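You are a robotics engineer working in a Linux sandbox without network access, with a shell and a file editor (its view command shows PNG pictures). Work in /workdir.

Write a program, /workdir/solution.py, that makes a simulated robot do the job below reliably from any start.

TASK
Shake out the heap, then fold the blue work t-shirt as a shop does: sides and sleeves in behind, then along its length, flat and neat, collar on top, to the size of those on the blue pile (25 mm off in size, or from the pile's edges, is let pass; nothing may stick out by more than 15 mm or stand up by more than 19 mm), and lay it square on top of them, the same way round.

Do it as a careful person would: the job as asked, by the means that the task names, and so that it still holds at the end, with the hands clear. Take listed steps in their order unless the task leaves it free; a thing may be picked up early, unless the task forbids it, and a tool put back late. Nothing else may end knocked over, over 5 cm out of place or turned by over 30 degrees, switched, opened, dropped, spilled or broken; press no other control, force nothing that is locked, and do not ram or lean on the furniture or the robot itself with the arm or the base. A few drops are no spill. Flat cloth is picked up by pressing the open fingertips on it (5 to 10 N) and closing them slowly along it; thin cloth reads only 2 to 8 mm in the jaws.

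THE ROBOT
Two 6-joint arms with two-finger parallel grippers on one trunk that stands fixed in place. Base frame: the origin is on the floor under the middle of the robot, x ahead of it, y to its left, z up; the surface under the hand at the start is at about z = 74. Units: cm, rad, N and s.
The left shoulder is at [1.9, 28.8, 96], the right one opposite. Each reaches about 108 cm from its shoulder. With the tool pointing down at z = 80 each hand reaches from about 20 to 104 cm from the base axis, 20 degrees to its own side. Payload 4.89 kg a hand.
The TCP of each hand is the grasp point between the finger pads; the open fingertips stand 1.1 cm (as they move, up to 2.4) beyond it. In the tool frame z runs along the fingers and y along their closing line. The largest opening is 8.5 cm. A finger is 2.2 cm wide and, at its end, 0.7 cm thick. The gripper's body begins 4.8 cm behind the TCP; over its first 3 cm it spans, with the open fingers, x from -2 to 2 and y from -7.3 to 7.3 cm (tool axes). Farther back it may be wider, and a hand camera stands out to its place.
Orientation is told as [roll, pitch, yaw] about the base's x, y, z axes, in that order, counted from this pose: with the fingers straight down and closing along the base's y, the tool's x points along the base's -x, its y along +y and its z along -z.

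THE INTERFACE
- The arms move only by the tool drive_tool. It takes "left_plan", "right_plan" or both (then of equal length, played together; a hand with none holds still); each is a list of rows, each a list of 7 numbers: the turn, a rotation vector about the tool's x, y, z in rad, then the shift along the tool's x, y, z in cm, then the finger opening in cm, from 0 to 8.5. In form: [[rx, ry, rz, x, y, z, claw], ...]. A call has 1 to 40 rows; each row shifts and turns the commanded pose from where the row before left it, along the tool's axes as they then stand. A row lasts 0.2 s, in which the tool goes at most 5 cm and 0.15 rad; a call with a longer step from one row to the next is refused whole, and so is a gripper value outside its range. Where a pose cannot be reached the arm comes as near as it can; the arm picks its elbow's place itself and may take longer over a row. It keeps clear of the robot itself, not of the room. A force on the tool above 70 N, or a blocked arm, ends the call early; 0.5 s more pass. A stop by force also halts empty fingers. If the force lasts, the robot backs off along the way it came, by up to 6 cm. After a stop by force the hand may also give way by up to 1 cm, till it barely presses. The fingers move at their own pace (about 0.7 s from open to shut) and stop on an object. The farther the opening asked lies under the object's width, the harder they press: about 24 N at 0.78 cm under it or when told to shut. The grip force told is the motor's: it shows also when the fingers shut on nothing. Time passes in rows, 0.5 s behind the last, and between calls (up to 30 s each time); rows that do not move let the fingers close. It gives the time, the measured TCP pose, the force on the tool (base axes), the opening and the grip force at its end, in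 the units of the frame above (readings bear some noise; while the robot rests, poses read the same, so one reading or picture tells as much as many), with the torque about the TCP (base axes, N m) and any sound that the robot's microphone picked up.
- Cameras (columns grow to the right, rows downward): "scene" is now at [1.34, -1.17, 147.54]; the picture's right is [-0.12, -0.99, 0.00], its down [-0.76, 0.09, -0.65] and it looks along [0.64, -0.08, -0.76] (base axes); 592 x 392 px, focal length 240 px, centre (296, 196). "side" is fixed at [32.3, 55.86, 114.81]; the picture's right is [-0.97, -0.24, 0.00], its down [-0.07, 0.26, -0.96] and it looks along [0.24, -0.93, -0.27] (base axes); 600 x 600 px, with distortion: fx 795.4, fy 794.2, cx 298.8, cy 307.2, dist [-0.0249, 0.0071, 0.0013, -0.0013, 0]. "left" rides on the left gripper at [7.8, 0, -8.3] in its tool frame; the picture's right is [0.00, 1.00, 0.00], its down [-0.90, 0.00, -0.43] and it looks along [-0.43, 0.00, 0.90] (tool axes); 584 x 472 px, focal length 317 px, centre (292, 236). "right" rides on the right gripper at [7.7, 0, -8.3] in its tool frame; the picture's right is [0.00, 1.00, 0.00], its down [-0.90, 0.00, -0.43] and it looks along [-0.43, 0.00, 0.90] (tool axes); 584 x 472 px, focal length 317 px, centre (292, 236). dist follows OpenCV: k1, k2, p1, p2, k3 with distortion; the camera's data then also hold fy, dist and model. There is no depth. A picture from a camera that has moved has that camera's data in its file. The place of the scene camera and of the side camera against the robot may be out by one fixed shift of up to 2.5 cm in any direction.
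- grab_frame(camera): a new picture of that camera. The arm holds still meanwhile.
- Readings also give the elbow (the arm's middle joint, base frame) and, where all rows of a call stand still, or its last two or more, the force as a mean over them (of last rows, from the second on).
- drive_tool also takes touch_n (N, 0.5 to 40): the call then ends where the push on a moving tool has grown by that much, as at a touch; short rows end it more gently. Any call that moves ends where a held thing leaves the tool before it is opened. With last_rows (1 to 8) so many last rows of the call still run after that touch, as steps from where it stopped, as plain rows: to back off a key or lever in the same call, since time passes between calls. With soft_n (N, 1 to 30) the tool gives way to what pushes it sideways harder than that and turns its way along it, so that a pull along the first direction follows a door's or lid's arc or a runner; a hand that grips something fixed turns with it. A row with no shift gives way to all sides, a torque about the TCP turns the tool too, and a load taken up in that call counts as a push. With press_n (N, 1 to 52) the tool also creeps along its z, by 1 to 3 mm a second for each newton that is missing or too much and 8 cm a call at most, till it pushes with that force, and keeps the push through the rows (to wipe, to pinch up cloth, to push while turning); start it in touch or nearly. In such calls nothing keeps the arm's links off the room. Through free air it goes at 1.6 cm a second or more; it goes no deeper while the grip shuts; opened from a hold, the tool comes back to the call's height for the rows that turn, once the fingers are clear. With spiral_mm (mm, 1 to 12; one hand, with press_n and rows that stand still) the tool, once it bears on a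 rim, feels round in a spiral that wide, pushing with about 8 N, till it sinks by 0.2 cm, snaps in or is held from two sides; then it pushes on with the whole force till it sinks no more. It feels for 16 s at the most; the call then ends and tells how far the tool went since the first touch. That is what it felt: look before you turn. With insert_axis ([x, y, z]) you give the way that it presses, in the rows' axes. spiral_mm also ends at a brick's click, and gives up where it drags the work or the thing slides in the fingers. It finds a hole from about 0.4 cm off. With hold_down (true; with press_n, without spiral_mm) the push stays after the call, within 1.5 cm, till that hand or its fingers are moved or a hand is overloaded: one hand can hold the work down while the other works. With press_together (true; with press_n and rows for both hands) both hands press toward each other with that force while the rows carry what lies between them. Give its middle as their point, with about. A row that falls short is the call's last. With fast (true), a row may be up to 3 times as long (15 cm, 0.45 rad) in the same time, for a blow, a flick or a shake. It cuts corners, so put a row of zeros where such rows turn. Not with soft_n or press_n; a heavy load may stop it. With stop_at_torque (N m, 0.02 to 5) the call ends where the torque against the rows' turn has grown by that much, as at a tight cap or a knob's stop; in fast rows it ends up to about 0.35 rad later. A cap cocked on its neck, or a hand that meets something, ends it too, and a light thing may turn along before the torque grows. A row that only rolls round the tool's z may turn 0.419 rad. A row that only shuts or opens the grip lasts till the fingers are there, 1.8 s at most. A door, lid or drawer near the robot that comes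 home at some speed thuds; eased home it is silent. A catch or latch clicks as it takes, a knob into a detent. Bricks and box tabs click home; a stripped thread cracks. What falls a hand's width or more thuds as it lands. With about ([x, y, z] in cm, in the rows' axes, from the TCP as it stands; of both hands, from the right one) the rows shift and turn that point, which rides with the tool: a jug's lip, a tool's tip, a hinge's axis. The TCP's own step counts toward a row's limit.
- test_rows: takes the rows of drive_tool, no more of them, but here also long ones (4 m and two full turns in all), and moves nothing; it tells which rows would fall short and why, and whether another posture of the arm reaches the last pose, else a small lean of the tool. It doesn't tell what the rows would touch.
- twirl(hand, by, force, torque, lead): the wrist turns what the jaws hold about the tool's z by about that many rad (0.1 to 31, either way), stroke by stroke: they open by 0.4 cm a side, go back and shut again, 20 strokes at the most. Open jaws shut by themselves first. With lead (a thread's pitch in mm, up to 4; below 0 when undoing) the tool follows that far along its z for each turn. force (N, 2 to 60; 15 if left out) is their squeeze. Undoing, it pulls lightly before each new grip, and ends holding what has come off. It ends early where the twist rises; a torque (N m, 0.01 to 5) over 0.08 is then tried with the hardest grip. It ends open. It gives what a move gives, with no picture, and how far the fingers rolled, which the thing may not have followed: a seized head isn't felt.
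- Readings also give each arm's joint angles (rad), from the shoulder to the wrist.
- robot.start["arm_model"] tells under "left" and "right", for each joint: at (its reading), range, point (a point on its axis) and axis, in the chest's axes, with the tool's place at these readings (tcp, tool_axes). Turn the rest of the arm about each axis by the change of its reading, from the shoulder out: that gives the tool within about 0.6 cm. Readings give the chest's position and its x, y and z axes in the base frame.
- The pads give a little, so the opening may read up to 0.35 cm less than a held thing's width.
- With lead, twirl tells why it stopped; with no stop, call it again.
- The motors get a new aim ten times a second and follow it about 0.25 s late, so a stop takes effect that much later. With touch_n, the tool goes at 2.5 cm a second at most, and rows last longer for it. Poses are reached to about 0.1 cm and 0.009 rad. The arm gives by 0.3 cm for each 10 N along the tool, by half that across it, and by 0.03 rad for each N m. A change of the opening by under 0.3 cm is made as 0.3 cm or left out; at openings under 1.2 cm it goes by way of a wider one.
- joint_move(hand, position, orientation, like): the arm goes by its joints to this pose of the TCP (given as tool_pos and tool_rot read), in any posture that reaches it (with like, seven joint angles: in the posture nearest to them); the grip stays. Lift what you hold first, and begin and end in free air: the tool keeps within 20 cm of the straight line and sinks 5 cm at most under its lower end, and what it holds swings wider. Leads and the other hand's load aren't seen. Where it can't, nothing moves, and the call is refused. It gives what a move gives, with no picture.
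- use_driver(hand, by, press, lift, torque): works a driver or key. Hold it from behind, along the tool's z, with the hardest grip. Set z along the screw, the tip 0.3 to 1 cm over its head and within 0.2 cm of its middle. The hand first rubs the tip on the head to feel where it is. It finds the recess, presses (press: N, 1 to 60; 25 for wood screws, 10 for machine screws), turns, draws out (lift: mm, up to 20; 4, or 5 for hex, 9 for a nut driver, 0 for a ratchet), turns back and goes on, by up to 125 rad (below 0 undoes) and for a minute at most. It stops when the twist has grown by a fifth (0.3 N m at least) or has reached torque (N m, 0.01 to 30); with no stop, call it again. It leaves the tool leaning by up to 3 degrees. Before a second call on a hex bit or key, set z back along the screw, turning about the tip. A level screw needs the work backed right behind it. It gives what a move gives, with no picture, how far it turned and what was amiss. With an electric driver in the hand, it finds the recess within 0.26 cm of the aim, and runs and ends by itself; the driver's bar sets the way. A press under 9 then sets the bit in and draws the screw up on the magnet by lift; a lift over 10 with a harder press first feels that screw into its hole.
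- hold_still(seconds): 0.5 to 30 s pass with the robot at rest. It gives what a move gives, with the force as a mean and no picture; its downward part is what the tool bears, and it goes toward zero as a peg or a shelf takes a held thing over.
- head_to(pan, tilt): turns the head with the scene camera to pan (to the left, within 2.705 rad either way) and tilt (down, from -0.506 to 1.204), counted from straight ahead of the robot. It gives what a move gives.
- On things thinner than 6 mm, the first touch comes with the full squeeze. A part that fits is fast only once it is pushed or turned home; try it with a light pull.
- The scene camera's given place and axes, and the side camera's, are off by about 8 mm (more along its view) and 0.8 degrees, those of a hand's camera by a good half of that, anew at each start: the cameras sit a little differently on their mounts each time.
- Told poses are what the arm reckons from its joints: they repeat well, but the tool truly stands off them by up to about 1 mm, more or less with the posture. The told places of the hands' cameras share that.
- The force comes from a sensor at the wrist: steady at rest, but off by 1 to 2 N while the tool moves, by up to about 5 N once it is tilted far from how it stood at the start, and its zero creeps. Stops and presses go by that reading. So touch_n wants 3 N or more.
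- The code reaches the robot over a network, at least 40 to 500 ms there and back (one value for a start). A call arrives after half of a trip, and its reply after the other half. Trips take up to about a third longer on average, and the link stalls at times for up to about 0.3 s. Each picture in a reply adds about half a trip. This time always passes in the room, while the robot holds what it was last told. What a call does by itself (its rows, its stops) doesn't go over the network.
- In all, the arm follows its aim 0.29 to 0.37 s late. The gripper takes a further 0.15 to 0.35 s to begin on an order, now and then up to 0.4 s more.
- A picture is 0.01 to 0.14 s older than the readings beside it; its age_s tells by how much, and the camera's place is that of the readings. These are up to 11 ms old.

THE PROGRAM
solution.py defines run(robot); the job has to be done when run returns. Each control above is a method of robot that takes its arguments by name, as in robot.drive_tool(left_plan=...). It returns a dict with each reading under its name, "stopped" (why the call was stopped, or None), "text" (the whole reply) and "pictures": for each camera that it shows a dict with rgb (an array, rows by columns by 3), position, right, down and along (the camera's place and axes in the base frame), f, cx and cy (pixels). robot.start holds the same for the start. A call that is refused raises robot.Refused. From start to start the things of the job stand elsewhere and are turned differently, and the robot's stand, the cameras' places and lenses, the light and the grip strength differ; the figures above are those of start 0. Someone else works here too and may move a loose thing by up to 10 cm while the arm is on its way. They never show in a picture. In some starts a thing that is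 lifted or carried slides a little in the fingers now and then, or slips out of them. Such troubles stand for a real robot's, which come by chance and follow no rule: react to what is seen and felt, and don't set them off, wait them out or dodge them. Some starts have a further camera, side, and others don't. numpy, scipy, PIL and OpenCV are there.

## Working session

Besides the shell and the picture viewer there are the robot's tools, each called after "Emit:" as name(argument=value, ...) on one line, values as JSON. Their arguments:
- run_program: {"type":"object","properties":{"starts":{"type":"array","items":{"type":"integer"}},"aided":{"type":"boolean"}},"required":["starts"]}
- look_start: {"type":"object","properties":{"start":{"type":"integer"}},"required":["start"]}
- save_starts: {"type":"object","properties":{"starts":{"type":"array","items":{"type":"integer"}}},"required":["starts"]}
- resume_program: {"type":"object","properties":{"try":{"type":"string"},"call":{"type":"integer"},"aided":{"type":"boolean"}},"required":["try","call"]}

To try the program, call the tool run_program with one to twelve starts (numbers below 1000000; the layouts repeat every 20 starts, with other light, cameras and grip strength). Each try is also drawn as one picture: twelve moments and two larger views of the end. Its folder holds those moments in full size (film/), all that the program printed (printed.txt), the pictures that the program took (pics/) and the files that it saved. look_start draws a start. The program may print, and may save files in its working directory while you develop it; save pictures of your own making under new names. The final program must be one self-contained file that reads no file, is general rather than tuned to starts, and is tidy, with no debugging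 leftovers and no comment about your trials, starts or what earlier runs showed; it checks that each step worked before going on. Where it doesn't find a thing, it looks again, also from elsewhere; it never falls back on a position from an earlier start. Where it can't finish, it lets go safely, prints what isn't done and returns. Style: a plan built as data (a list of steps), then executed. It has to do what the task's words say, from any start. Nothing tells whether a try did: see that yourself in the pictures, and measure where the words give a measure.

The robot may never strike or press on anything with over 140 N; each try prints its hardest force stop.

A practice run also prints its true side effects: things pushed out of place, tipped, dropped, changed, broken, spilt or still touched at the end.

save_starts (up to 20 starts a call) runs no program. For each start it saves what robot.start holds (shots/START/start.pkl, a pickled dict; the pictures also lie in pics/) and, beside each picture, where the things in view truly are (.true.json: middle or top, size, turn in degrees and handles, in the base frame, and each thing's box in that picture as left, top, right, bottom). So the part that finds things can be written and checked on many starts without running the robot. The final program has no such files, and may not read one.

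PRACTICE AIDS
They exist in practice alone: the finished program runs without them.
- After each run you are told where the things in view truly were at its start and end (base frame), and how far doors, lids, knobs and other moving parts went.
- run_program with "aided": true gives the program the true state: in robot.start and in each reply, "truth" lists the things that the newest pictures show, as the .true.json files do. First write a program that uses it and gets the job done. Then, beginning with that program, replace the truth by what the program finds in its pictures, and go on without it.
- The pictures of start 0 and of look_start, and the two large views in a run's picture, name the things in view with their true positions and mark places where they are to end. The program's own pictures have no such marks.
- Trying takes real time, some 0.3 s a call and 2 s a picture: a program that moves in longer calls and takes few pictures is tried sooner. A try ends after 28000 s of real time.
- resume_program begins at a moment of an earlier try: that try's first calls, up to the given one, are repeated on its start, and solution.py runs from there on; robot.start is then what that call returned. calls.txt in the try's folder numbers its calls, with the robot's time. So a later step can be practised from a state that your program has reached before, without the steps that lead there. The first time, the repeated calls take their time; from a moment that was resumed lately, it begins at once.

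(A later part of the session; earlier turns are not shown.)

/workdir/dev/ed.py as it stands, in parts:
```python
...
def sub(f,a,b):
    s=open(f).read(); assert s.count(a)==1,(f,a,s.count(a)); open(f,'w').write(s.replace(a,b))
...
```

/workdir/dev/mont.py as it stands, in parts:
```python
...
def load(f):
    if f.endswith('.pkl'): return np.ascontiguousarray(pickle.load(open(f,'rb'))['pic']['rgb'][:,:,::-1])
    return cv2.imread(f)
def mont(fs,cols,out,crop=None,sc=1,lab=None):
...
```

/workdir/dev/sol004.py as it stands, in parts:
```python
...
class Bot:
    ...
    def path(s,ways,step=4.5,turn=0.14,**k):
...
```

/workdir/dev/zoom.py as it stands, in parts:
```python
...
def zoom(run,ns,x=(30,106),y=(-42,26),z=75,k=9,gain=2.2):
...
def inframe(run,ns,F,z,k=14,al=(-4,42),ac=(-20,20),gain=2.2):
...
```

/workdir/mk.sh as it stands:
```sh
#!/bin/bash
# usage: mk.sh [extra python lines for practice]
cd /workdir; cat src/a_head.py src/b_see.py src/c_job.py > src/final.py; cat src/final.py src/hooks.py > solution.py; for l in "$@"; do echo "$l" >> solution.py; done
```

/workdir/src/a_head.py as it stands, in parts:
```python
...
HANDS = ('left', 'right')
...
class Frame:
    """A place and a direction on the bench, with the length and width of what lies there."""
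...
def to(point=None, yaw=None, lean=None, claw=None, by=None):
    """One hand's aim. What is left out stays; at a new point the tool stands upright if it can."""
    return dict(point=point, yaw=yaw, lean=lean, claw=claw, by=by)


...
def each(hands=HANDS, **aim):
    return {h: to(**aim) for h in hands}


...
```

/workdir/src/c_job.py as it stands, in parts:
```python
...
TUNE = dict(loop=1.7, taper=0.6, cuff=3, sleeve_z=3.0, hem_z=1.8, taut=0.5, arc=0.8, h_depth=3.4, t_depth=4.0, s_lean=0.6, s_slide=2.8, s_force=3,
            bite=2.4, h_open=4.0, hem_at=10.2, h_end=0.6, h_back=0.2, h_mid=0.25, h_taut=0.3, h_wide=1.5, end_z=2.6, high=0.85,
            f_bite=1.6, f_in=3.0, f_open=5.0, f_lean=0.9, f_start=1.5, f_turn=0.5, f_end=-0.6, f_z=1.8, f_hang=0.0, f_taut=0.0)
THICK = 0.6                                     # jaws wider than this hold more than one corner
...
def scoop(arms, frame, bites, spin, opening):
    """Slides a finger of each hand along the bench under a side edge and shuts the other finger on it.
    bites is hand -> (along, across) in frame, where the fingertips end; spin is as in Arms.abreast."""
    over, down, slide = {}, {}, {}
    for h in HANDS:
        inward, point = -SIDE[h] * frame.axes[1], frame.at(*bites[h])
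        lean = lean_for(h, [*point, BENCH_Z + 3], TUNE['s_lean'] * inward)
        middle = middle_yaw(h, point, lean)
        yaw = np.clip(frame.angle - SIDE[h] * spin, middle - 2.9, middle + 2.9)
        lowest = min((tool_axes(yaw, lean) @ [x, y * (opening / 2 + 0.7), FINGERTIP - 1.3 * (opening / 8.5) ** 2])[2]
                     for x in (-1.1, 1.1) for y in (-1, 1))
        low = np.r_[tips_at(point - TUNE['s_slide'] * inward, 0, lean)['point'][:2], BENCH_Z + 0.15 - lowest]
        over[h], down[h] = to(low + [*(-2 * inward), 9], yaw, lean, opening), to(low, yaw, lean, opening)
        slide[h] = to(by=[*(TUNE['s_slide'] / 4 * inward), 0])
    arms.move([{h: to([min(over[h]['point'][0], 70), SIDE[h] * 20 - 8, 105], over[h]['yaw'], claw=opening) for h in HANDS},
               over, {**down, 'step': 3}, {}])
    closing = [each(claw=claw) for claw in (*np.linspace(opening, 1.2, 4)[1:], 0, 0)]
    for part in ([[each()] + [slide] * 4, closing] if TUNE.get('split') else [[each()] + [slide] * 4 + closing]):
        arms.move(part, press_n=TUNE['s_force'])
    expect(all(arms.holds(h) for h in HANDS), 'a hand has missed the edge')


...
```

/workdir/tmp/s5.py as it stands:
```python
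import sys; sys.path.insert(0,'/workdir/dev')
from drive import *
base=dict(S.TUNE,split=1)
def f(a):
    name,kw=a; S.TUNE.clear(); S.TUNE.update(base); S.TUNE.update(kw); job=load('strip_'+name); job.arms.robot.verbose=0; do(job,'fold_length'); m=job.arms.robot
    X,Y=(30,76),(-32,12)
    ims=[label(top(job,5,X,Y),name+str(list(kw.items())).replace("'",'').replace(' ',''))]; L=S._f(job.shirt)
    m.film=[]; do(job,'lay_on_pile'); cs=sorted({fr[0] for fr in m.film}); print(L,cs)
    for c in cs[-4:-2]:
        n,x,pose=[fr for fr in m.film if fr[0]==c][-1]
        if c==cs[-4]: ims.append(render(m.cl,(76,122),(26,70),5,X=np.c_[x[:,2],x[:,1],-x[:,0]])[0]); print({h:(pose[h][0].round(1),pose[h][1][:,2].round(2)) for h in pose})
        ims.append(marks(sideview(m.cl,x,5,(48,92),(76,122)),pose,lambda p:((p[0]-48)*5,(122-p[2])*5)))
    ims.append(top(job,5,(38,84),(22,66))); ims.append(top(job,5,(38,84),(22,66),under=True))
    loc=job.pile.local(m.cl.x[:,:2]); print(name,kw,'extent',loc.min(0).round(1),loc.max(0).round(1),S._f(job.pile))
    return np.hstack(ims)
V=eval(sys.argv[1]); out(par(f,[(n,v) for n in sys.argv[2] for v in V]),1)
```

```bash
cd /workdir; cat dev/ed.py; python - <<'E'
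import sys; sys.path.insert(0,'dev')
from ed import *
sub(C,"""    closing = [each(claw=claw) for claw in (*np.linspace(opening, 1.2, 4)[1:], 0, 0)]
""","""    closing = [{h: to(by=0.17 * np.array(slide[h]['by']), claw=claw) for h in HANDS} for claw in np.linspace(opening, 1.2, 4)[1:]]
    closing += [each(claw=0), each()]
""")
sub(C,"h_wide=1.5","h_wide=0.5")
sub(C,"f_start=1.5, f_turn=0.5, f_end=-0.6","f_start=0.5, f_turn=0.0, f_end=-2.0")
E
./mk.sh; python tmp/s5.py "[{},dict(f_end=-3.5,f_start=-0.5)]" b
```

```text
import re
A,B,C,H='/workdir/src/a_head.py','/workdir/src/b_see.py','/workdir/src/c_job.py','/workdir/src/hooks.py'
def sub(f,a,b):
    s=open(f).read(); assert s.count(a)==1,(f,a,s.count(a)); open(f,'w').write(s.replace(a,b))
def subdef(f,name,new):
    s=open(f).read(); m=re.search(r'^def '+name+r'\(.*?(?=^\S|\Z)',s,re.S|re.M); assert m,name
    open(f,'w').write(s[:m.start()]+(new.strip('\n')+'\n\n\n' if new.strip() else '')+s[m.end():])
F(34.0,-10.6,5.9deg,36.9x30.1) [72, 73, 74, 75, 76, 77, 78]
{'left': (array([ 73.7,  59.2, 117.4]), array([ 0.73,  0.39, -0.56])), 'right': (array([ 77.9,  35.2, 116.9]), array([ 0.64,  0.68, -0.36]))}
b {'f_end': -3.5, 'f_start': -0.5} extent [ -1.  -15.8] [37.1 16.3] F(78.0,49.4,196.0deg,36.7x27.5)
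F(34.0,-10.6,5.9deg,36.9x30.1) [72, 73, 74, 75, 76, 77, 78]
{'left': (array([ 72.7,  59. , 117.4]), array([ 0.73,  0.38, -0.56])), 'right': (array([ 77.6,  35.5, 116.9]), array([ 0.63,  0.68, -0.36]))}
b {} extent [  0.1 -15.6] [38.7 16.2] F(78.0,49.4,196.0deg,36.7x27.5)
```

View /workdir/tmp/a.png

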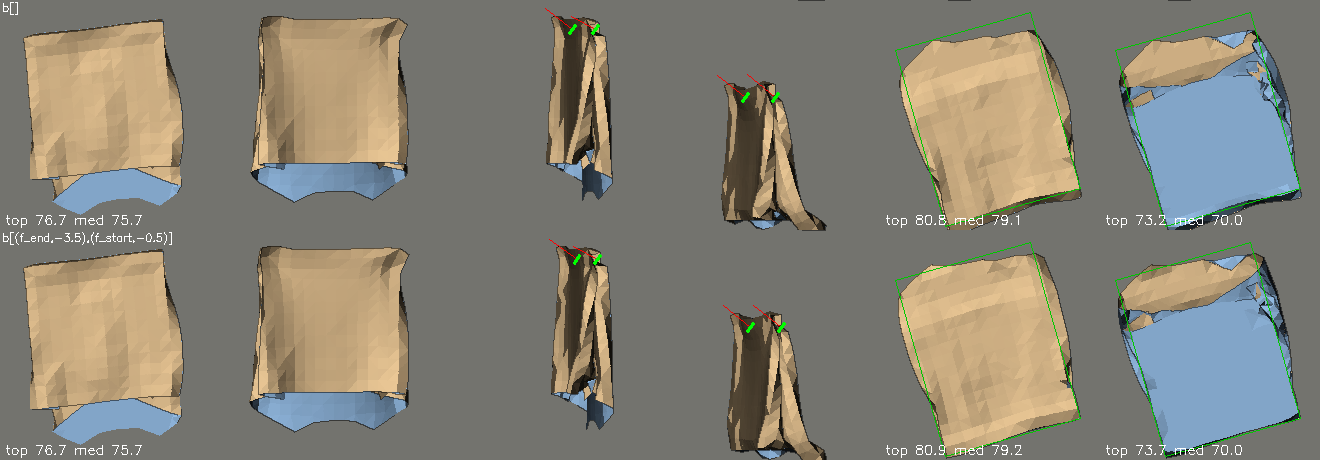

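```bash
cd /workdir; sed -i 's/f_start=0.5, f_turn=0.0, f_end=-2.0/f_start=0.0, f_turn=0.0, f_end=-2.7/' src/c_job.py; ./mk.sh "TUNE.update(split=1,look=0)" "_S.update(go_on=['size of'],film=('fold_length','lay_on_pile'),profile=1,close=1,stop_at=('fold_length','lay_on_pile'),resume=('fold_length',(78.2,49.2,197.0,36.3,27.3),77.65,[-2.1,3.3,-5.1,-0.1,-0.6,-0.5],0.06))"
```

```text
(no output)
```

Emit:
resume_program(try="014_start4", call=131, aided=true)

```text
start 4: the program ran to its end; ended at 370 s after 62 calls; force stops 0; side effects: none; picture: runs/016_start4/film.png
truly, at the start (base frame, cm): blue work t-shirt middle [59.4, -6.6, 78.6], its own corners (two of the hem, then the upper outer ends) [[69.2, -10.9, 74.2], [66.0, -9.0, 74.1], [69.0, -2.7, 77.0], [69.0, -4.1, 74.4]], the middle of its top edge [53.6, -4.5, 81.9], 12% lying open
truly, at the end (base frame, cm): blue work t-shirt middle [60.8, 44.4, 79.1], its own corners (two of the hem, then the upper outer ends) [[63.8, 61.4, 74.5], [71.7, 31.6, 74.2], [71.3, 39.9, 79.1], [70.0, 54.3, 79.0]], the middle of its top edge [79.7, 49.1, 75.9], 35% lying open
The shirt lies folded on the pile.
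```

```bash
cd /workdir; cat runs/016_start4/log.txt | cut -c1-260; ls runs/016_start4
```

```text
#1 t=294.6 dt=2.1 n=6 r=3 |[57.8,-9.0,115.8] w=8.53 F=[0,0,0] |[38.1,-38.0,132.1] w=4.05 F=[0,0,0] 
#2 pic left [78.4,[[101.2,-0.1,75.6],[102.5,-10.1,76.4],[46.8,-14.4,76.1],[44.8,-4.4,75.7]],[35.8,-9.4,74.2],0.55]
#3 t=297.1 dt=2.5 n=2 r=2 |[63.0,-8.9,120.1] w=8.53 F=[1,0,0] |[38.0,-38.0,132.0] w=4.05 F=[0,0,0] 
  neck (F(33.9,-9.3,2.9deg,0.0x0.0),0.2)
  collar (F(33.9,-8.6,2.9deg,68.7x28.3),0.2) ((14.0,14.5),(14.3,14.5),(14.2,14.3),(14.2,14.1),(14.1,14.2),(14.0,14.1),(14.0,14.0),(13.9,13.9),(14.1,13.7),(13.8,13.7),(13.3,13.3))
STEP fold_length F(33.9,-8.6,2.9deg,68.7x28.3)
#5 t=301.2 dt=4.1 n=13 r=4 |[98.2,8.9,77.7] w=4.08 F=[0,0,0] |[100.4,-19.4,77.6] w=4.05 F=[1,3,1] 
#6 t=303.4 dt=2.2 n=5 r=10 |[98.3,6.1,77.6] w=4.08 F=[0,0,0] |[100.3,-16.5,77.4] w=4.08 F=[2,1,3] 
#7 t=311.1 dt=7.7 n=5 r=58 |[98.7,5.2,76.8] w=0.45 F=[0,0,2] |[100.6,-15.7,76.7] w=0.45 F=[1,2,4] 
#8 t=313.5 dt=2.4 n=3 r=16 |[96.8,5.6,85.7] w=0.45 F=[0,0,0] |[98.8,-16.3,85.8] w=0.4 F=[1,3,0] 
#9 t=316.1 dt=2.6 n=7 r=20 |[72.3,5.1,100.4] w=0.4 F=[0,0,-1] |[73.9,-18.5,100.9] w=0.4 F=[2,4,0] 
#10 t=319.1 dt=3.0 n=9 r=25 |[45.8,3.2,78.6] w=0.4 F=[0,0,0] |[46.8,-19.2,78.7] w=0.4 F=[2,2,1] 
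#11 t=322.0 dt=2.9 n=6 r=22 |[45.5,7.8,90.9] w=2.6 F=[0,0,0] |[47.0,-23.7,91.0] w=2.6 F=[0,0,0] 
#12 t=325.2 dt=3.2 n=10 r=4 |[58.2,-8.9,116.1] w=8.53 F=[0,0,0] |[38.0,-37.9,132.0] w=4.0 F=[0,0,-1] 
#13 pic left [79.8,[[44.2,-0.9,75.2],[45.6,-22.2,75.7],[46.8,-14.2,75.6],[45.1,-4.5,75.5]],[35.9,-9.3,74.2],0.32]
#14 t=326.7 dt=1.5 n=2 r=1 |[62.8,-9.0,120.1] w=8.53 F=[0,0,0] |[38.0,-38.0,132.1] w=4.0 F=[0,0,0] 
  neck (F(34.2,-9.4,3.9deg,0.0x0.0),0.24)
  collar (F(34.2,-9.5,3.9deg,38.0x30.8),0.24) ((14.6,13.5),(14.9,15.6),(15.2,14.8),(15.6,15.5),(15.5,15.6),(14.8,15.0))
SETBACK fold_length the folded shirt is not the size of the pile
#16 t=329.4 dt=2.7 n=6 r=2 |[52.5,20.6,86.5] w=8.53 F=[0,0,0] |[38.0,-38.0,132.0] w=4.0 F=[0,0,0] 
#18 t=331.5 dt=2.1 n=3 r=2 |[52.6,20.4,111.5] w=8.53 F=[-1,0,-1] |[38.0,-38.0,132.0] w=4.0 F=[0,0,0] 
STEP lay_on_pile F(34.2,-9.5,3.9deg,38.0x30.8)
  pinch (left,right) (([69.7,5.1],-1.5),([71.4,-19.1],1.64))
#19 t=334.4 dt=2.9 n=10 r=8 |[69.6,5.0,77.5] w=5.0 F=[0,0,0] |[71.2,-19.0,77.4] w=5.0 F=[0,0,1] 
#20 t=338.6 dt=4.2 n=8 r=42 |[69.7,5.0,77.2] w=0.65 F=[2,0,7] |[71.4,-19.0,77.2] w=0.75 F=[1,1,8] 
#21 t=343.4 dt=4.8 n=14 r=44 |[51.0,3.9,119.0] w=0.6 F=[1,-1,-1] |[52.7,-20.4,119.0] w=0.68 F=[0,1,-1] 
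#22 t=348.7 dt=5.3 n=19 r=52 |[72.8,59.8,118.6] w=0.47 F=[2,-7,0] |[78.5,34.4,117.7] w=0.68 F=[1,9,0] 
#23 t=352.2 dt=3.5 n=10 r=27 |[63.5,57.2,104.4] w=0.47 F=[2,-2,2] |[70.7,33.9,104.8] w=0.65 F=[0,4,0] 
#24 t=356.4 dt=4.2 n=14 r=44 |[42.8,51.0,82.0] w=0.47 F=[3,0,3] |[49.6,27.8,81.9] w=0.68 F=[1,3,2] 
#25 t=359.5 dt=3.1 n=5 r=27 |[41.1,50.3,94.3] w=3.48 F=[0,0,-1] |[47.7,27.3,94.1] w=3.48 F=[0,0,0] 
#26 t=362.6 dt=3.1 n=7 r=3 |[64.7,44.0,115.2] w=8.53 F=[-1,0,-1] |[38.0,-37.9,132.3] w=3.95 F=[0,0,0] 
#27 pic left [82.2,[[63.8,61.4,74.5],[71.7,31.6,74.2],[71.3,39.9,79.1],[70.0,54.3,79.0]],[79.7,49.1,75.9],0.35]
#28 t=364.1 dt=1.5 n=2 r=1 |[69.1,43.9,118.2] w=8.53 F=[0,0,0] |[38.1,-37.9,132.0] w=3.95 F=[0,1,0] 
#30 t=366.6 dt=2.5 n=6 r=2 |[61.1,15.2,85.0] w=8.53 F=[0,-1,0] |[38.1,-38.0,132.0] w=3.95 F=[0,1,0] 
#32 t=369.5 dt=2.9 n=6 r=3 |[37.7,46.1,131.8] w=4.0 F=[0,0,0] |[38.0,-38.0,132.0] w=3.95 F=[0,0,0] 
calls.txt
film
film.png
log.txt
p002.pkl
p004.pkl
p013.pkl
p015.pkl
p017.pkl
p027.pkl
p029.pkl
p031.pkl
pics
printed.txt
s005_scene.jpg
s006_left.jpg
s006_right.jpg
s006_scene.jpg
s007_left.jpg
s007_right.jpg
s007_scene.jpg
s008_scene.jpg
s009_scene.jpg
s010_scene.jpg
s011_scene.jpg
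s016_scene.jpg
s019_scene.jpg
s020_left.jpg
s020_right.jpg
s020_scene.jpg
s021_scene.jpg
s022_scene.jpg
s023_scene.jpg
s024_scene.jpg
s025_scene.jpg
s030_scene.jpg
solution.py
texts.txt
v004_setup.pkl
v015_fold_length.pkl
v029_pile.pkl
```

```bash
cd /workdir; cat dev/zoom.py dev/mont.py dev/v.py; python - <<'E'
import sys,glob; sys.path.insert(0,'dev')
from mont import *
r='runs/016_start4/'
fs=[r+f's{n:03d}_scene.jpg' for n in (11,20,21,22,23,24,25,30)]
mont(fs,3,'tmp/a.png')
E
```

```text
import sys,pickle,glob; sys.path.insert(0,'/workdir/src'); sys.path.insert(0,'/workdir/dev')
from final import *
from mont import mont
def zoom(run,ns,x=(30,106),y=(-42,26),z=75,k=9,gain=2.2):
    ps=[]
    for n in ns:
        d=pickle.load(open(glob.glob(f'/workdir/runs/{run}/p{n:03d}.pkl')[0],'rb')); p=d['pic']
        if d.get('mount') is not None: p=remounted(p,d['mount'])
        if p['f']>300 and p['f']<400: p['last_row']=p['cy']+.12*p['f']
        ps.append(p)
    X,Y=np.meshgrid(np.arange(x[1],x[0],-1/k),np.arange(y[1],y[0],-1/k),indexing='ij')
    v,ok=resample(ps,np.dstack([X,Y,X*0+z])); b=blue(v); g=v.mean(2); m=np.median(g[b])
    im=np.where(b[...,None],np.clip(128+(g-m)/m*128*gain,0,255)[...,None]*[1,.95,.85],v[...,::-1]).astype('u1').copy()
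    for a in range(30,110,10): cv2.putText(im,f'-{a}',(0,int((x[1]-a)*k)+3),0,.4,(0,0,200),1)
    for a in range(-50,80,10): cv2.putText(im,f'|{a}',(int((y[1]-a)*k)-1,im.shape[0]-3),0,.4,(0,0,200),1)
    return im

def inframe(run,ns,F,z,k=14,al=(-4,42),ac=(-20,20),gain=2.2):
    ps=[]
    for n in ns:
        d=pickle.load(open(f'/workdir/runs/{run}/p{n:03d}.pkl','rb')); p=d['pic']
        if d.get('mount') is not None: p=remounted(p,d['mount'])
        p['last_row']=p['cy']+.12*p['f']; ps.append(p)
    A,C=np.meshgrid(np.arange(al[0],al[1],1/k),np.arange(ac[0],ac[1],1/k),indexing='ij')
    P=F.origin+np.dstack([A,C])@F.axes
    v,ok=resample(ps,np.dstack([P,A*0+z])); b=blue(v); g=v.mean(2); m=np.median(g[b])
    im=np.where(b[...,None],np.clip(128+(g-m)/m*128*gain,0,255)[...,None]*[1,.95,.85],v[...,::-1]).astype('u1').copy()
    for a in range(0,al[1],5): cv2.putText(im,f'-{a}',(0,int((a-al[0])*k)+3),0,.4,(0,0,200),1)
    for a in range(-15,20,5): cv2.putText(im,f'|{a}',(int((a-ac[0])*k)-1,im.shape[0]-3),0,.4,(0,0,200),1)
    return im
import sys,pickle,cv2,numpy as np,glob,os
def load(f):
    if f.endswith('.pkl'): return np.ascontiguousarray(pickle.load(open(f,'rb'))['pic']['rgb'][:,:,::-1])
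    return cv2.imread(f)
def mont(fs,cols,out,crop=None,sc=1,lab=None):
    ims=[]
    for i,f in enumerate(fs):
        im=load(f) if isinstance(f,str) and os.path.exists(f) else (f if not isinstance(f,str) else None)
        if im is None: continue
        if crop: im=im[crop[1]:crop[3],crop[0]:crop[2]]
        im=cv2.resize(im,None,fx=sc,fy=sc,interpolation=cv2.INTER_CUBIC if sc>1 else cv2.INTER_AREA)
        t=lab[i] if lab else (f.replace('runs/','').replace('_start','/').rsplit('.',1)[0] if isinstance(f,str) else '')
        cv2.putText(im,t,(3,14),0,.45,(0,0,0),3);cv2.putText(im,t,(3,14),0,.45,(0,255,255),1); ims.append(im)
    h=max(i.shape[0] for i in ims); w=max(i.shape[1] for i in ims)
    ims=[cv2.copyMakeBorder(i,0,h-i.shape[0],0,w-i.shape[1],0) for i in ims]
    while len(ims)%cols: ims.append(np.zeros_like(ims[0]))
    cv2.imwrite(out,np.vstack([np.hstack(ims[i:i+cols]) for i in range(0,len(ims),cols)]))
import sys,glob,pickle,cv2,numpy as np,os
sys.path.insert(0,'/workdir/dev')
from mont import mont,load
def view(f,x=(26,110),y=(-52,34),sc=1.25,edge=False):
    d=pickle.load(open(f,'rb')); im=(255*(d['view']/255.)**.85).astype('u1')
    if f.endswith('pile.pkl'): x,y=(30,90),(14,74); sc*=84/60
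    im=cv2.resize(im,None,fx=sc,fy=sc,interpolation=cv2.INTER_CUBIC); k=4*sc
    if edge and d['mask'] is not None:
        for c in cv2.findContours(d['mask'].astype('u1'),0,1)[0]: cv2.polylines(im,[(c*sc).astype('i4')],True,(0,255,255),1)
    for m in d['marks']:
        P=((np.atleast_2d(np.array(m,float))[:,:2]-[16,-64])[:,::-1]*k).astype('i4')
        if len(P)==1: cv2.circle(im,tuple(map(int,P[0])),4,(0,0,255),1)
        else: cv2.polylines(im,[P],len(P)>2,(0,255,0),1)
    im=np.ascontiguousarray(im[int((x[0]-16)*k):int((x[1]-16)*k),int((y[0]+64)*k):int((y[1]+64)*k)][::-1,::-1])
    for a in range(30,110,10): cv2.putText(im,f'-{a}',(0,int((x[1]-a)*k)+3),0,.33,(0,0,200),1)
    for a in range(-50,80,10): cv2.putText(im,f'|{a}',(int((y[1]-a)*k)-1,im.shape[0]-3),0,.33,(0,0,200),1)
    return im
def views(pats,cols,out='/workdir/tmp/a.png',**k):
    fs=[f for p in pats for f in sorted(glob.glob('/workdir/runs/'+p))]
    ims=[view(f,**k) if os.path.basename(f)[0]=='v' else load(f) for f in fs]
    w=ims[0].shape[1]; ims=[i if i.shape[1]==w else cv2.resize(i,(w,int(i.shape[0]*w/i.shape[1])),interpolation=cv2.INTER_AREA) for i in ims]
    mont(ims,cols,out,lab=[f.split('runs/')[1].replace('_start','/').replace('.pkl','')[4:] for f in fs])
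```

View /workdir/tmp/a.png

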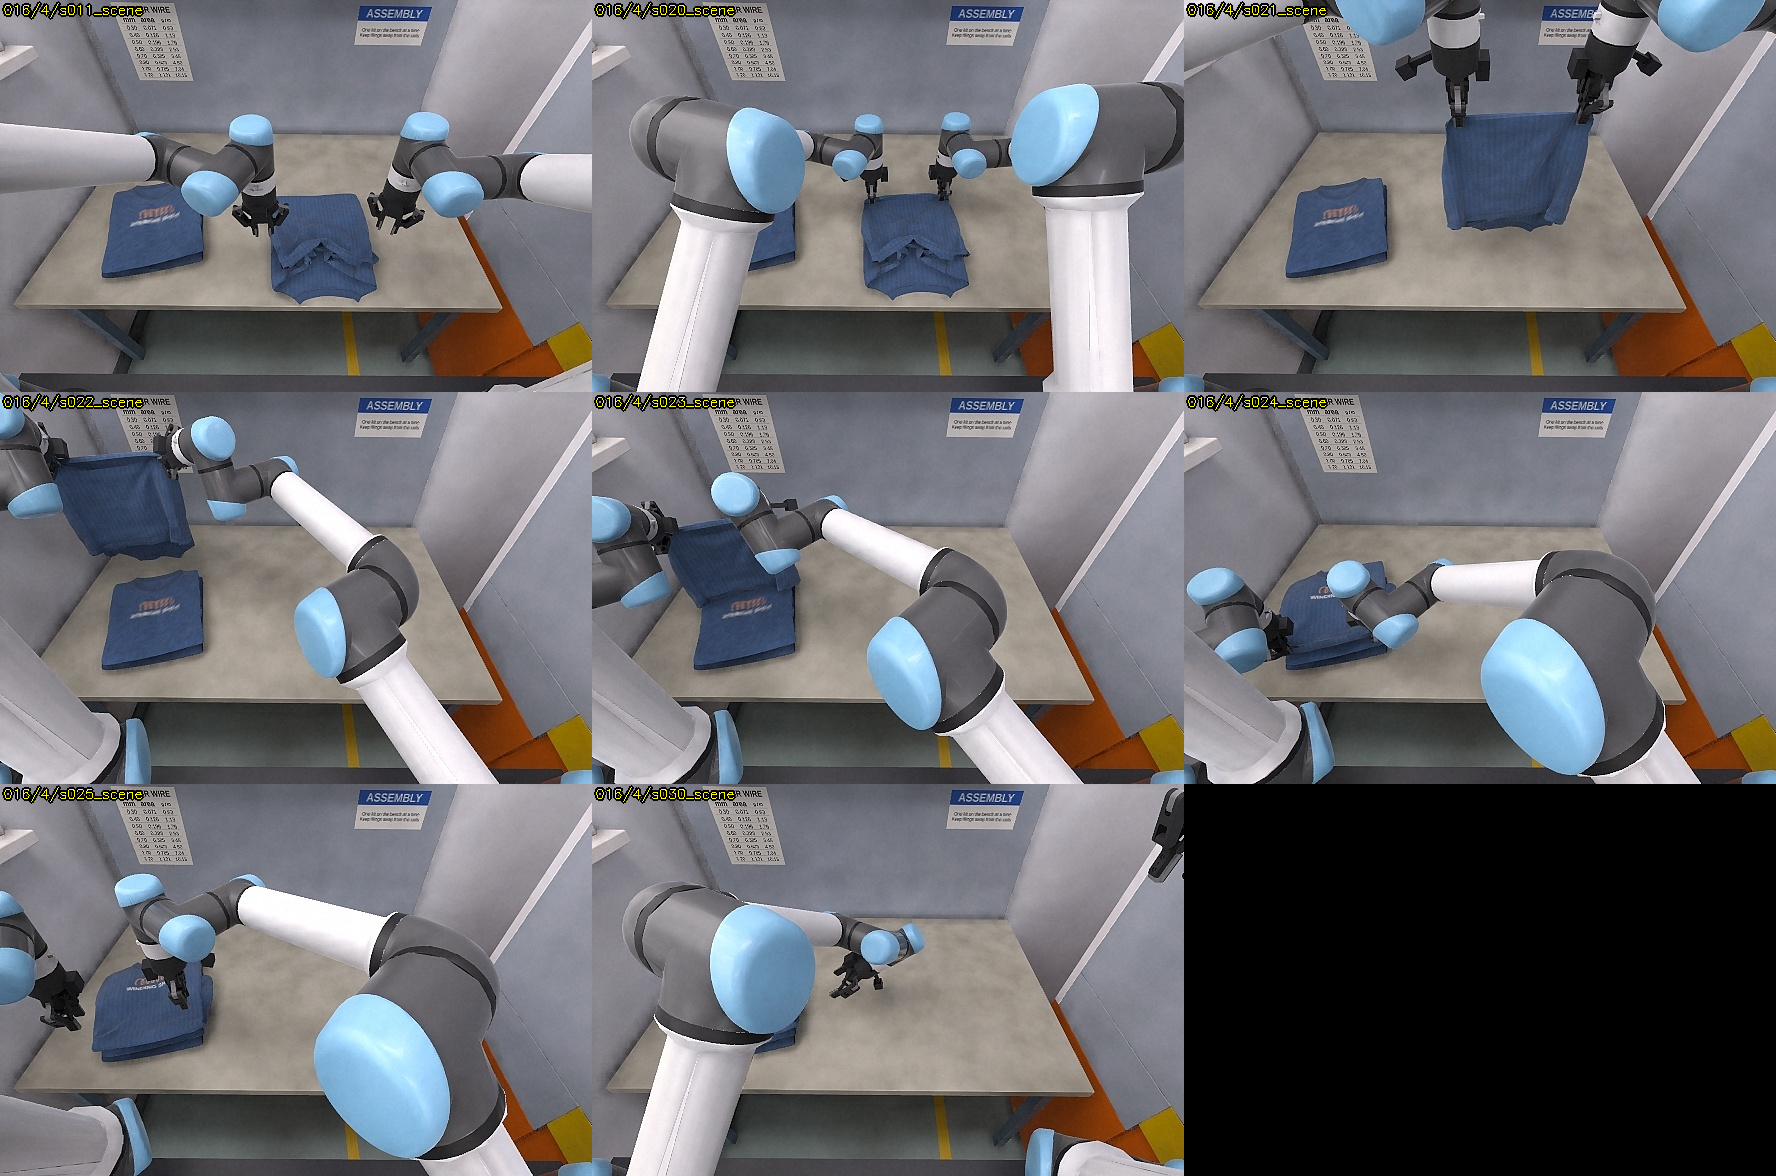

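View /workdir/runs/016_start4/film.png

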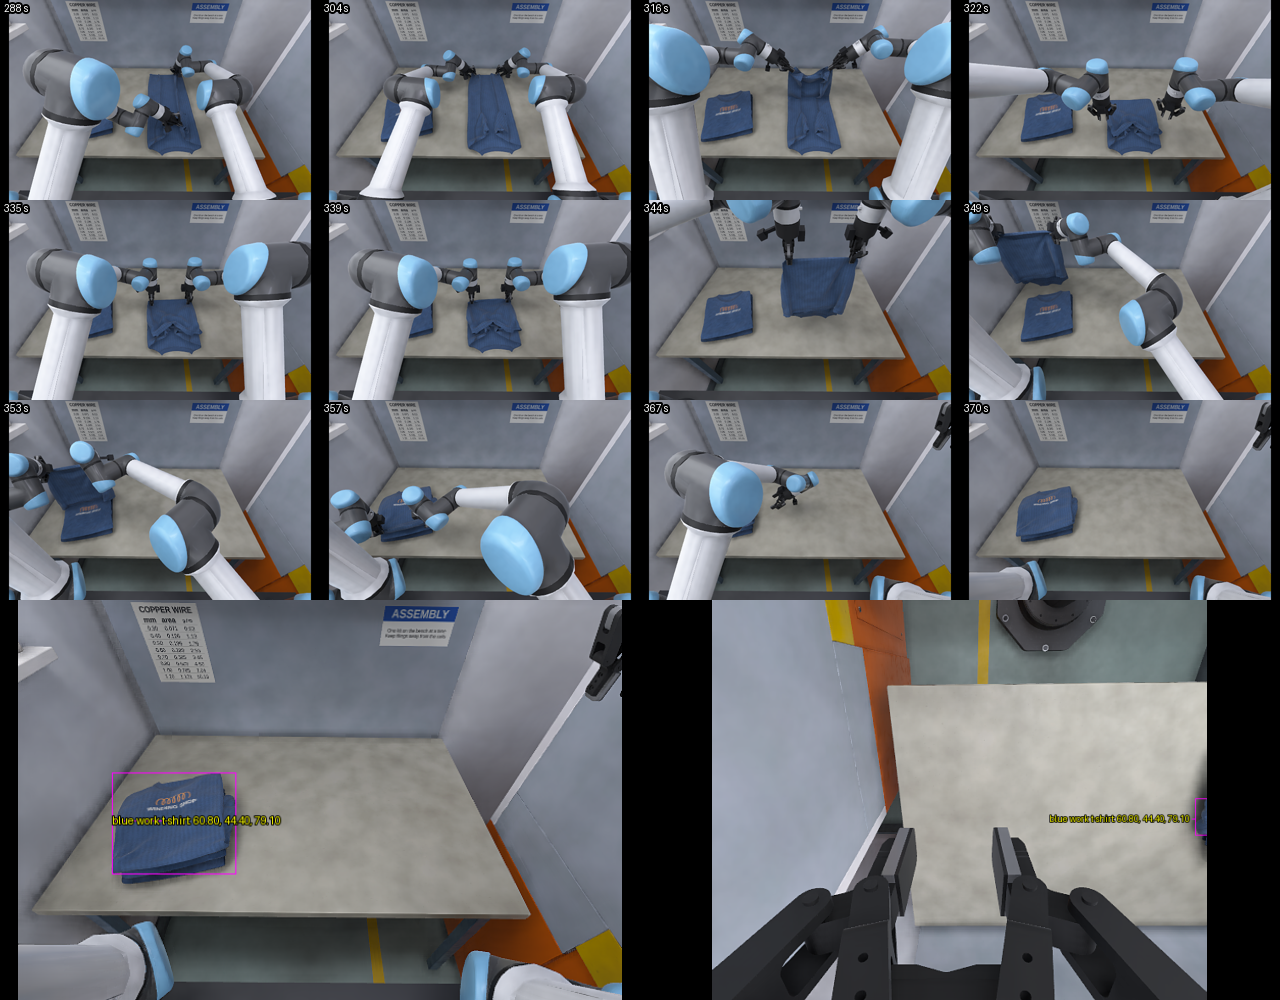

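```bash
cd /workdir; python - <<'E'
import sys,glob; sys.path.insert(0,'dev')
from zoom import *
from mont import *
r='016_start4'
P=Frame(np.array([78.2,49.2]),np.radians(197),36.3,27.3)
a=inframe(r,(27,29),P,80,k=12,al=(-8,44),ac=(-24,24))
cv2.rectangle(a,(int((24-14.3)*12),int(7.6*12)),(int((24+14.3)*12),int(44.8*12)),(0,200,0),1)
b=zoom(r,(13,15),x=(28,80),y=(-32,16),z=76,k=12)
s=cv2.resize(load(f'runs/{r}/s021_scene.jpg')[90:246,250:410],None,fx=4,fy=4,interpolation=cv2.INTER_CUBIC)
mont([b,s,a,load(f'runs/{r}/p017.pkl'),load(f'runs/{r}/p031.pkl')],3,'tmp/a.png')
E
```

```text
(no output)
```

View /workdir/tmp/a.png

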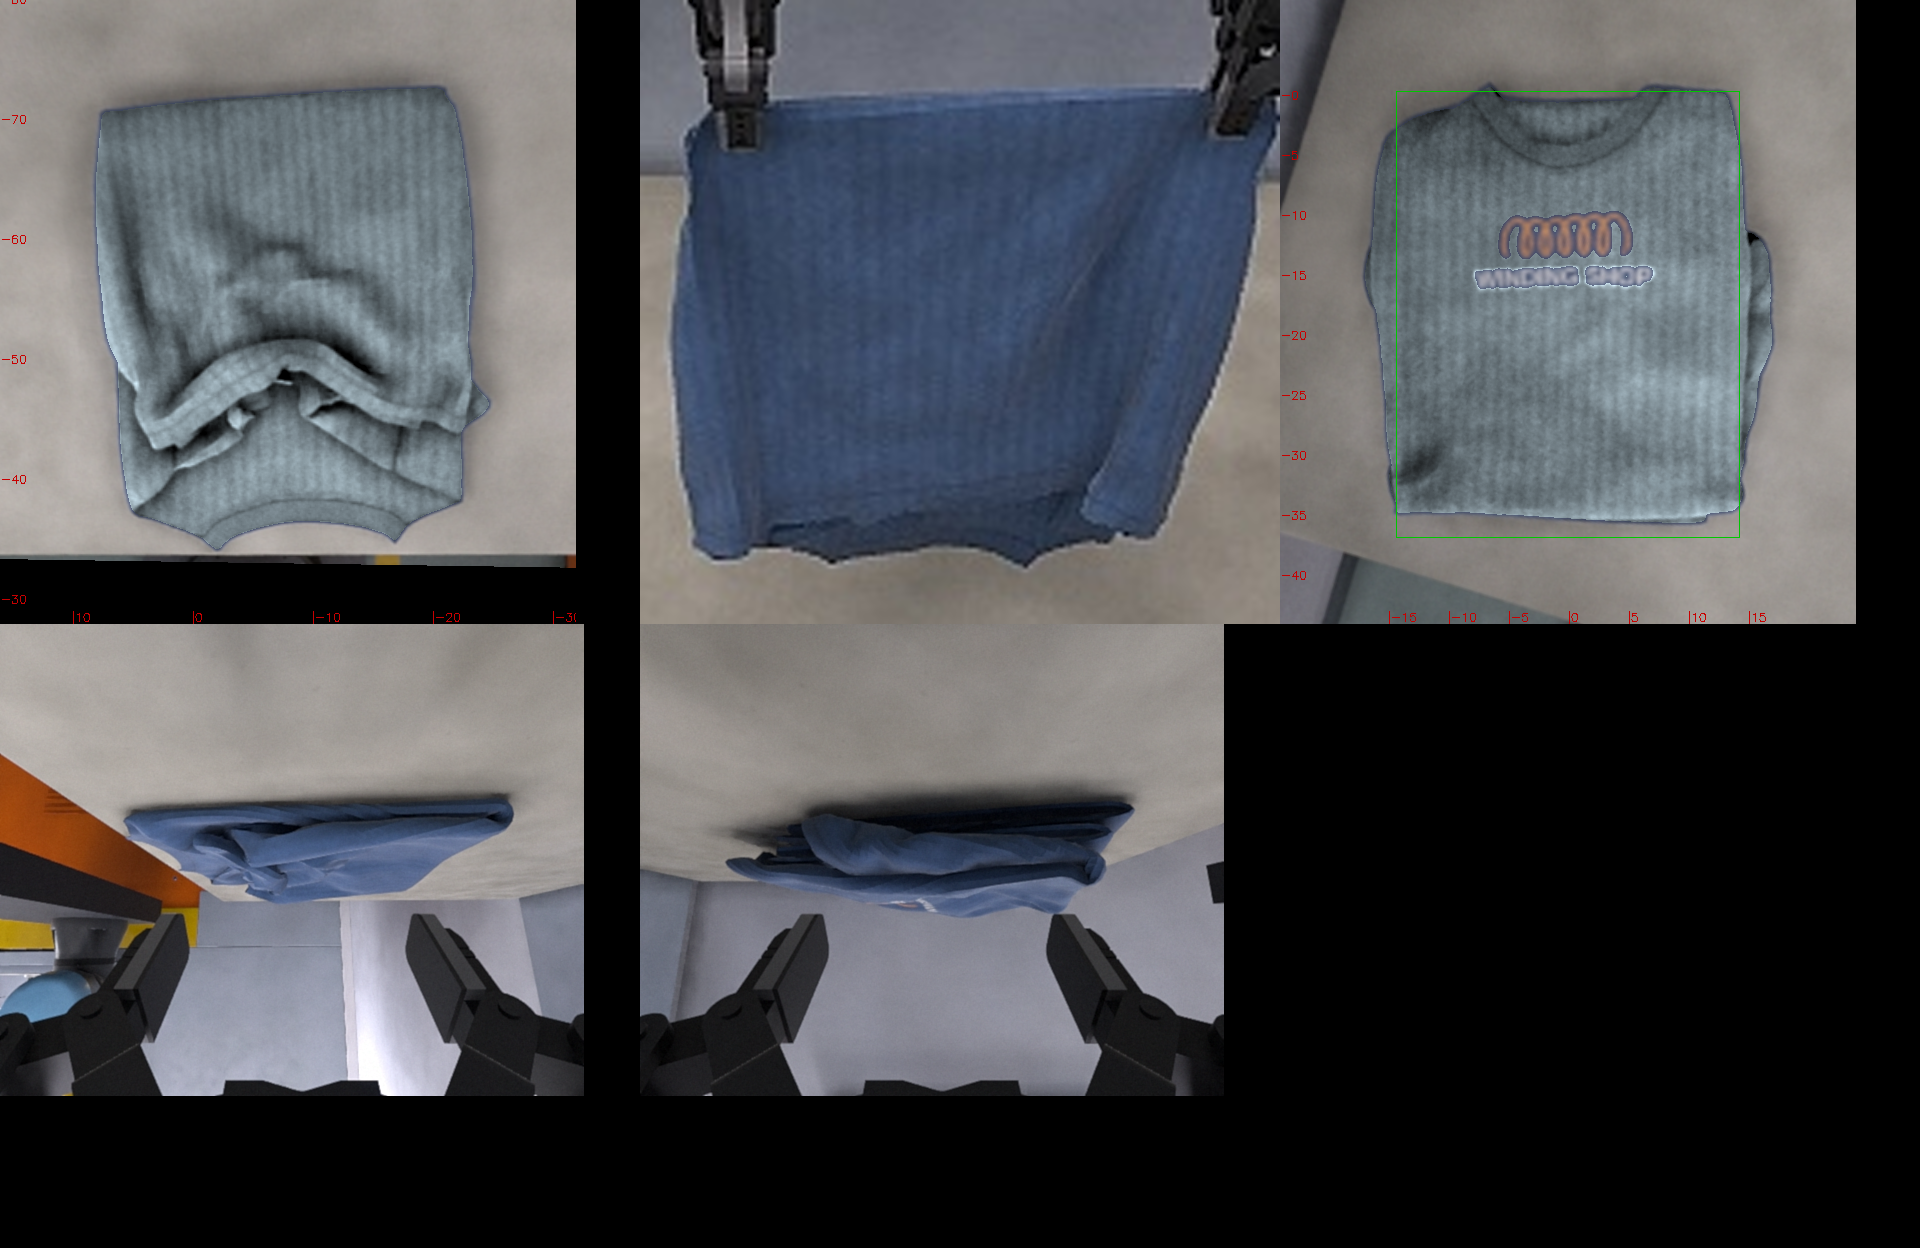

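```bash
cd /workdir; cat dev/drive.py tmp/s4.py; ls dev; sed -n '/^def fold_length/,/^def let_go/p' tmp/c_job_014.py; sed -n '/^def lay_on_pile/,/^def let_go/p' tmp/c_job_015.py;  python - <<'E'
import sys,glob; sys.path.insert(0,'dev')
from zoom import *
from mont import *
r='015_start4'
P=Frame(np.array([78.2,49.2]),np.radians(197),36.3,27.3)
a=inframe(r,(29,31),P,80,k=10,al=(-8,44),ac=(-24,24))
b=zoom(r,(13,15),x=(28,80),y=(-32,16),z=76,k=10)
c=zoom(r,(2,4),x=(28,108),y=(-32,16),z=75,k=6.5)
mont([c,b,a],3,'tmp/a.png')
E
```

```text
import sys,os,time; sys.path.insert(0,'/workdir/dev'); sys.path.insert(0,'/workdir')
from sim import *
W='/workdir/tmp/m'+os.environ.get('W',''); os.makedirs(W,exist_ok=True); os.chdir(W); os.system('rm -f *.pkl')
import solution as S
def save(job,name): pickle.dump(job,open(f'/workdir/tmp/ck_{name}.pk','wb'))
def load(name):
    job=pickle.load(open(f'/workdir/tmp/ck_{name}.pk','rb')); job.arms.robot.film=[]; return job
def fresh(n,**kw):
    m=Sim(n,**kw); m.cl.place([36,-12],0); m.play({},100); job=S.Job(S.Arms(m)); S.find_pile(job); return job
def do(job,*fs):
    for f in fs:
        S._S['step']=f; S.log('STEP',f)
        try: getattr(S,f)(job)
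        except S.Setback as e: print('SETBACK',f,e,flush=True)
def top(job,k=5,x=(30,106),y=(-46,28),under=False):
    m=job.arms.robot
    return shot(m,k,x,y,X=m.cl.x*[1,1,-1]+[0,0,148] if under else None)
def sideview(cl,X,k=5,x=(25,110),z=(72,125)): return render(cl,z,(-x[1],-x[0]),k,X=np.c_[X[:,2],-X[:,0],-X[:,1]])[0]
def endview(cl,X,k=5,y=(-50,35),z=(72,125)): return render(cl,z,y,k,X=np.c_[X[:,2],X[:,1],-X[:,0]])[0]
def out(ims,cols): mont(ims,cols,'/workdir/tmp/a.png')
def marks(im,pose,f):
    for h,(x,Q) in pose.items():
        a,b,c,d=(tuple(int(v) for v in f(p)) for p in (x+Q[:,2]*2.4,x-Q[:,2]*5,x+Q[:,2]*2.4+Q[:,1],x+Q[:,2]*2.4-Q[:,1])); cv2.line(im,a,b,(0,0,255),1); cv2.line(im,c,d,(0,255,0),2)
    return im
def strip(m,idx,k=3.2,x=(30,106),y=(-36,20),z=(72,115)):
    ims=[]
    for i in idx:
        n,X,pose=m.film[i]; a=marks(render(m.cl,x,y,k,X=X)[0],pose,lambda p:((y[1]-p[1])*k,(x[1]-p[0])*k)); b=marks(endview(m.cl,X,k,y,z),pose,lambda p:((y[1]-p[1])*k,(z[1]-p[2])*k))
        im=np.vstack([a,b]); cv2.putText(im,f'{i} #{n}',(2,12),0,.4,(255,255,255),1); ims.append(im)
    return ims
def part(job,sel,k=5,x=(30,76),y=(-32,12),under=False):
    cl=copy.copy(job.arms.robot.cl); cl.T=cl.T[sel(cl.P[cl.T].mean(1))]
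    return render(cl,x,y,k,X=cl.x*[1,1,-1] if under else None)[0]
def par(f,args):
    import multiprocessing as mp
    with mp.Pool(2) as p: return p.map(f,args,1)
def label(im,t):
    for i in range(0,len(t),36): cv2.putText(im,t[i:i+36],(2,11+i//3),0,.36,(255,255,255),1)
    return im
import sys; sys.path.insert(0,'/workdir/dev')
from drive import *
def f(a):
    name,kw=a
    job=fresh(4,**kw); m=job.arms.robot; m.verbose=0; m.cl.place([34.,-12],.12); m.flip=True; m.play({},50); job.shirt=S.Frame(np.array([34.,-12]),.12,68.5); S.survey(job); save(job,'laid_'+name)
    do(job,'fold_sides'); save(job,'strip_'+name); print(S._f(job.shirt)); return top(job)
out(par(f,[('a',{}),('b',dict(c=1.4,dead=.3)),('c',dict(c=1.2,dead=.4))]),3)
base.py
cloth.py
drive.py
ed.py
expA.py
expB.py
expC.py
fit0.py
hooks.py
kin.py
kmock.py
lib0.py
lib1.py
mock.py
mont.py
see0.py
show.py
sim.py
sol004.py
v.py
var.py
zoom.py
def fold_length(job):
    """Carries the hem up to the shoulders, with the fingers tipped inward so that the sides stay turned in."""
    arms, shirt, cloth, T = job.arms, job.shirt, job.cloth, TUNE
    across = {h: SIDE[h] * (edge(shirt, cloth, shirt.length - 3, SIDE[h]) - T['inset']) for h in HANDS}
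    along = {h: far_end(shirt, cloth, across[h] * 0.85) - T['bite'] for h in HANDS}
    pinch(arms, {h: (shirt.at(along[h], across[h]), shirt.angle - SIDE[h] * T['yaw0']) for h in HANDS}, z=BENCH_Z + 0.2, opening=4.5)
    fold, start = job.pile.length + T['fold'], {h: arms.state(h) for h in HANDS}

    def way(turn):
        aims, part = {'step': 6}, turn / np.pi
        for h in HANDS:
            reach, lean = along[h] - fold, np.array([T['lean1'][0], -SIDE[h] * T['lean1'][1]]) @ shirt.axes
            aims[h] = tips_at(shirt.at(fold + reach * np.cos(turn), across[h]), BENCH_Z + T['high'] * reach * np.sin(turn) + T['end_z'] * part,
                              start[h][4:6] * (1 - part) + lean * part, yaw=start[h][3] * (1 - part) + (shirt.angle - SIDE[h] * T['yaw1']) * part)
        return aims

    arms.move([way(turn) for turn in np.linspace(0, np.pi, 9)[1:]])
    expect(all(arms.holds(h) for h in HANDS), 'the hem has slipped from a hand')
    outward = {h: to(by=[*(np.array([-T['stroke'][0], SIDE[h] * T['stroke'][1]]) @ shirt.axes), 0.5]) for h in HANDS}
    arms.move([each(claw=3.5), {**outward, 'rows': 2}, each(by=[0, 0, 12], lean=(0, 0))])
    _, cloth = survey(job, BENCH_Z + 1.5)
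    job.shirt, misfit = collar_frame(cloth, shirt.angle)
    expect(abs(job.shirt.length - job.pile.length) < 3 and abs(job.shirt.width - job.pile.width) < 3,
           'the folded shirt is not the size of the pile')


def lay_on_pile(job):
    """Takes all layers at the shoulders, swings the folded shirt face up and lays it on the pile."""
    arms, shirt, along = job.arms, job.shirt, TUNE['t_along']
    look_at_pile(job)
    pile, drop, top = job.pile, shirt.length - along, job.pile_z + FINGERTIP
    points = {h: shirt.at(along, SIDE[h] * (edge(shirt, job.cloth, along + 1, SIDE[h]) - TUNE['t_inset'])) for h in HANDS}
    pinch_pair(arms, points, shirt.at(shirt.length), z=BENCH_Z + 0.6, opening=TUNE['t_open'], force=9)
    span, end = size(points['left'] - points['right']), along + (pile.length - shirt.length) / 2

    def lift(along, z, spin=0.5):
        return arms.abreast(shirt.at(along), z, span, shirt.angle, spin * np.pi, step=6)

    def lay(along, up, spin=0.5, step=4):
        way = arms.abreast(pile.at(along), top + up, span, nearest_angle(pile.angle + np.pi, 0), spin * np.pi, step=step)
        way['right']['lean'] = (0, 0.4)         # keeps its wrist away from the left arm
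        return way

    arms.move([lift(along + 2, BENCH_Z + 8, 0.85), lift(along + 12, BENCH_Z + 21, 0.65),
               lift(shirt.length - 6, BENCH_Z + drop + 1), lift(shirt.length - 6, top + drop + 5),
               lay(end + drop + 1, drop + 4, step=6), {'rows': 7}])
    arms.move([lay(end + drop + 0.5, drop - 1), lay(end + 0.6 * drop, 0.75 * drop), lay(end + 0.25 * drop, 0.38 * drop, 0.25),
               lay(end + 2, 4, 0), lay(end, 1.3, 0, step=2)])
    outward = {h: to(by=[*(-3 * SIDE[h] * left_of(heading(pile.angle))), 0.4]) for h in HANDS}
    arms.move([each(claw=4.5), {**outward, 'rows': 2}, each(by=[-3, 0, 12])])
    look_down(arms, pile.at(pile.length / 2), (0.02, 0.5))


def let_go(job):
def lay_on_pile(job):
    """Takes all layers at the shoulders, swings the folded shirt face up and lays it on the pile."""
    arms, shirt, T = job.arms, job.shirt, TUNE
    along = T['t_along']
    pile, drop = job.pile, shirt.length - along
    scoop(arms, shirt, {h: (along, SIDE[h] * (edge(shirt, job.cloth, along + 1, SIDE[h]) - T['t_depth'])) for h in HANDS}, np.pi, T['t_open'])
    tips = {h: shirt.local(arms.tip(h)[:2]) for h in HANDS}
    span, aside = tips['left'][1] - tips['right'][1] + T['t_taut'], (tips['left'][1] + tips['right'][1]) / 2
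    end = along + (pile.length - shirt.length) / 2
    arms.half_turn = {h: 0.0 for h in HANDS}

    def lift(along, up, spin, inward):
        return arms.abreast(shirt.at(along, aside), BENCH_Z + FINGERTIP + up, span, shirt.angle, spin * np.pi, inward, step=6)

    def lay(along, up, spin=0.0, step=4):
        return arms.abreast(pile.at(along, -aside), job.pile_z + FINGERTIP + up, span, nearest_angle(pile.angle + np.pi, 0),
                            spin * np.pi, T['t_lay'], step=step)

    near = end + drop + T['t_over']
    parts = [[lift(along + 1, 6, 0.85, 0.65)],
             [lift(along + 8, 16, 0.6, T['t_mid']), lift(shirt.length - 14, drop - 4, 0.35, T['t_mid']),
              lift(shirt.length - 12, drop + 7, T['t_spin'], T['t_mid'])],
             [lay(near, drop + 3, T['t_spin'], step=5)],
             [lay(near, drop - 2, T['t_spin']), lay(near - 0.35 * drop, 0.68 * drop, T['t_spin'] * 0.7)],
             [lay(near - 0.7 * drop, 0.34 * drop, T['t_spin'] * 0.3), lay(end + T['t_over'] + 1, 4), lay(end, T['t_end'], step=2)]]
    for part in (parts if T.get('split') else [sum(parts[:2], []), sum(parts[2:], [])]):
        arms.move(part, ease=5)
    outward = {h: to(by=[*(-4.5 * SIDE[h] * pile.axes[1]), 0.4]) for h in HANDS}
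    arms.move([each(claw=T['t_release']), {**outward, 'rows': 3}, each(by=[-3, 0, 12])])


def let_go(job):
```

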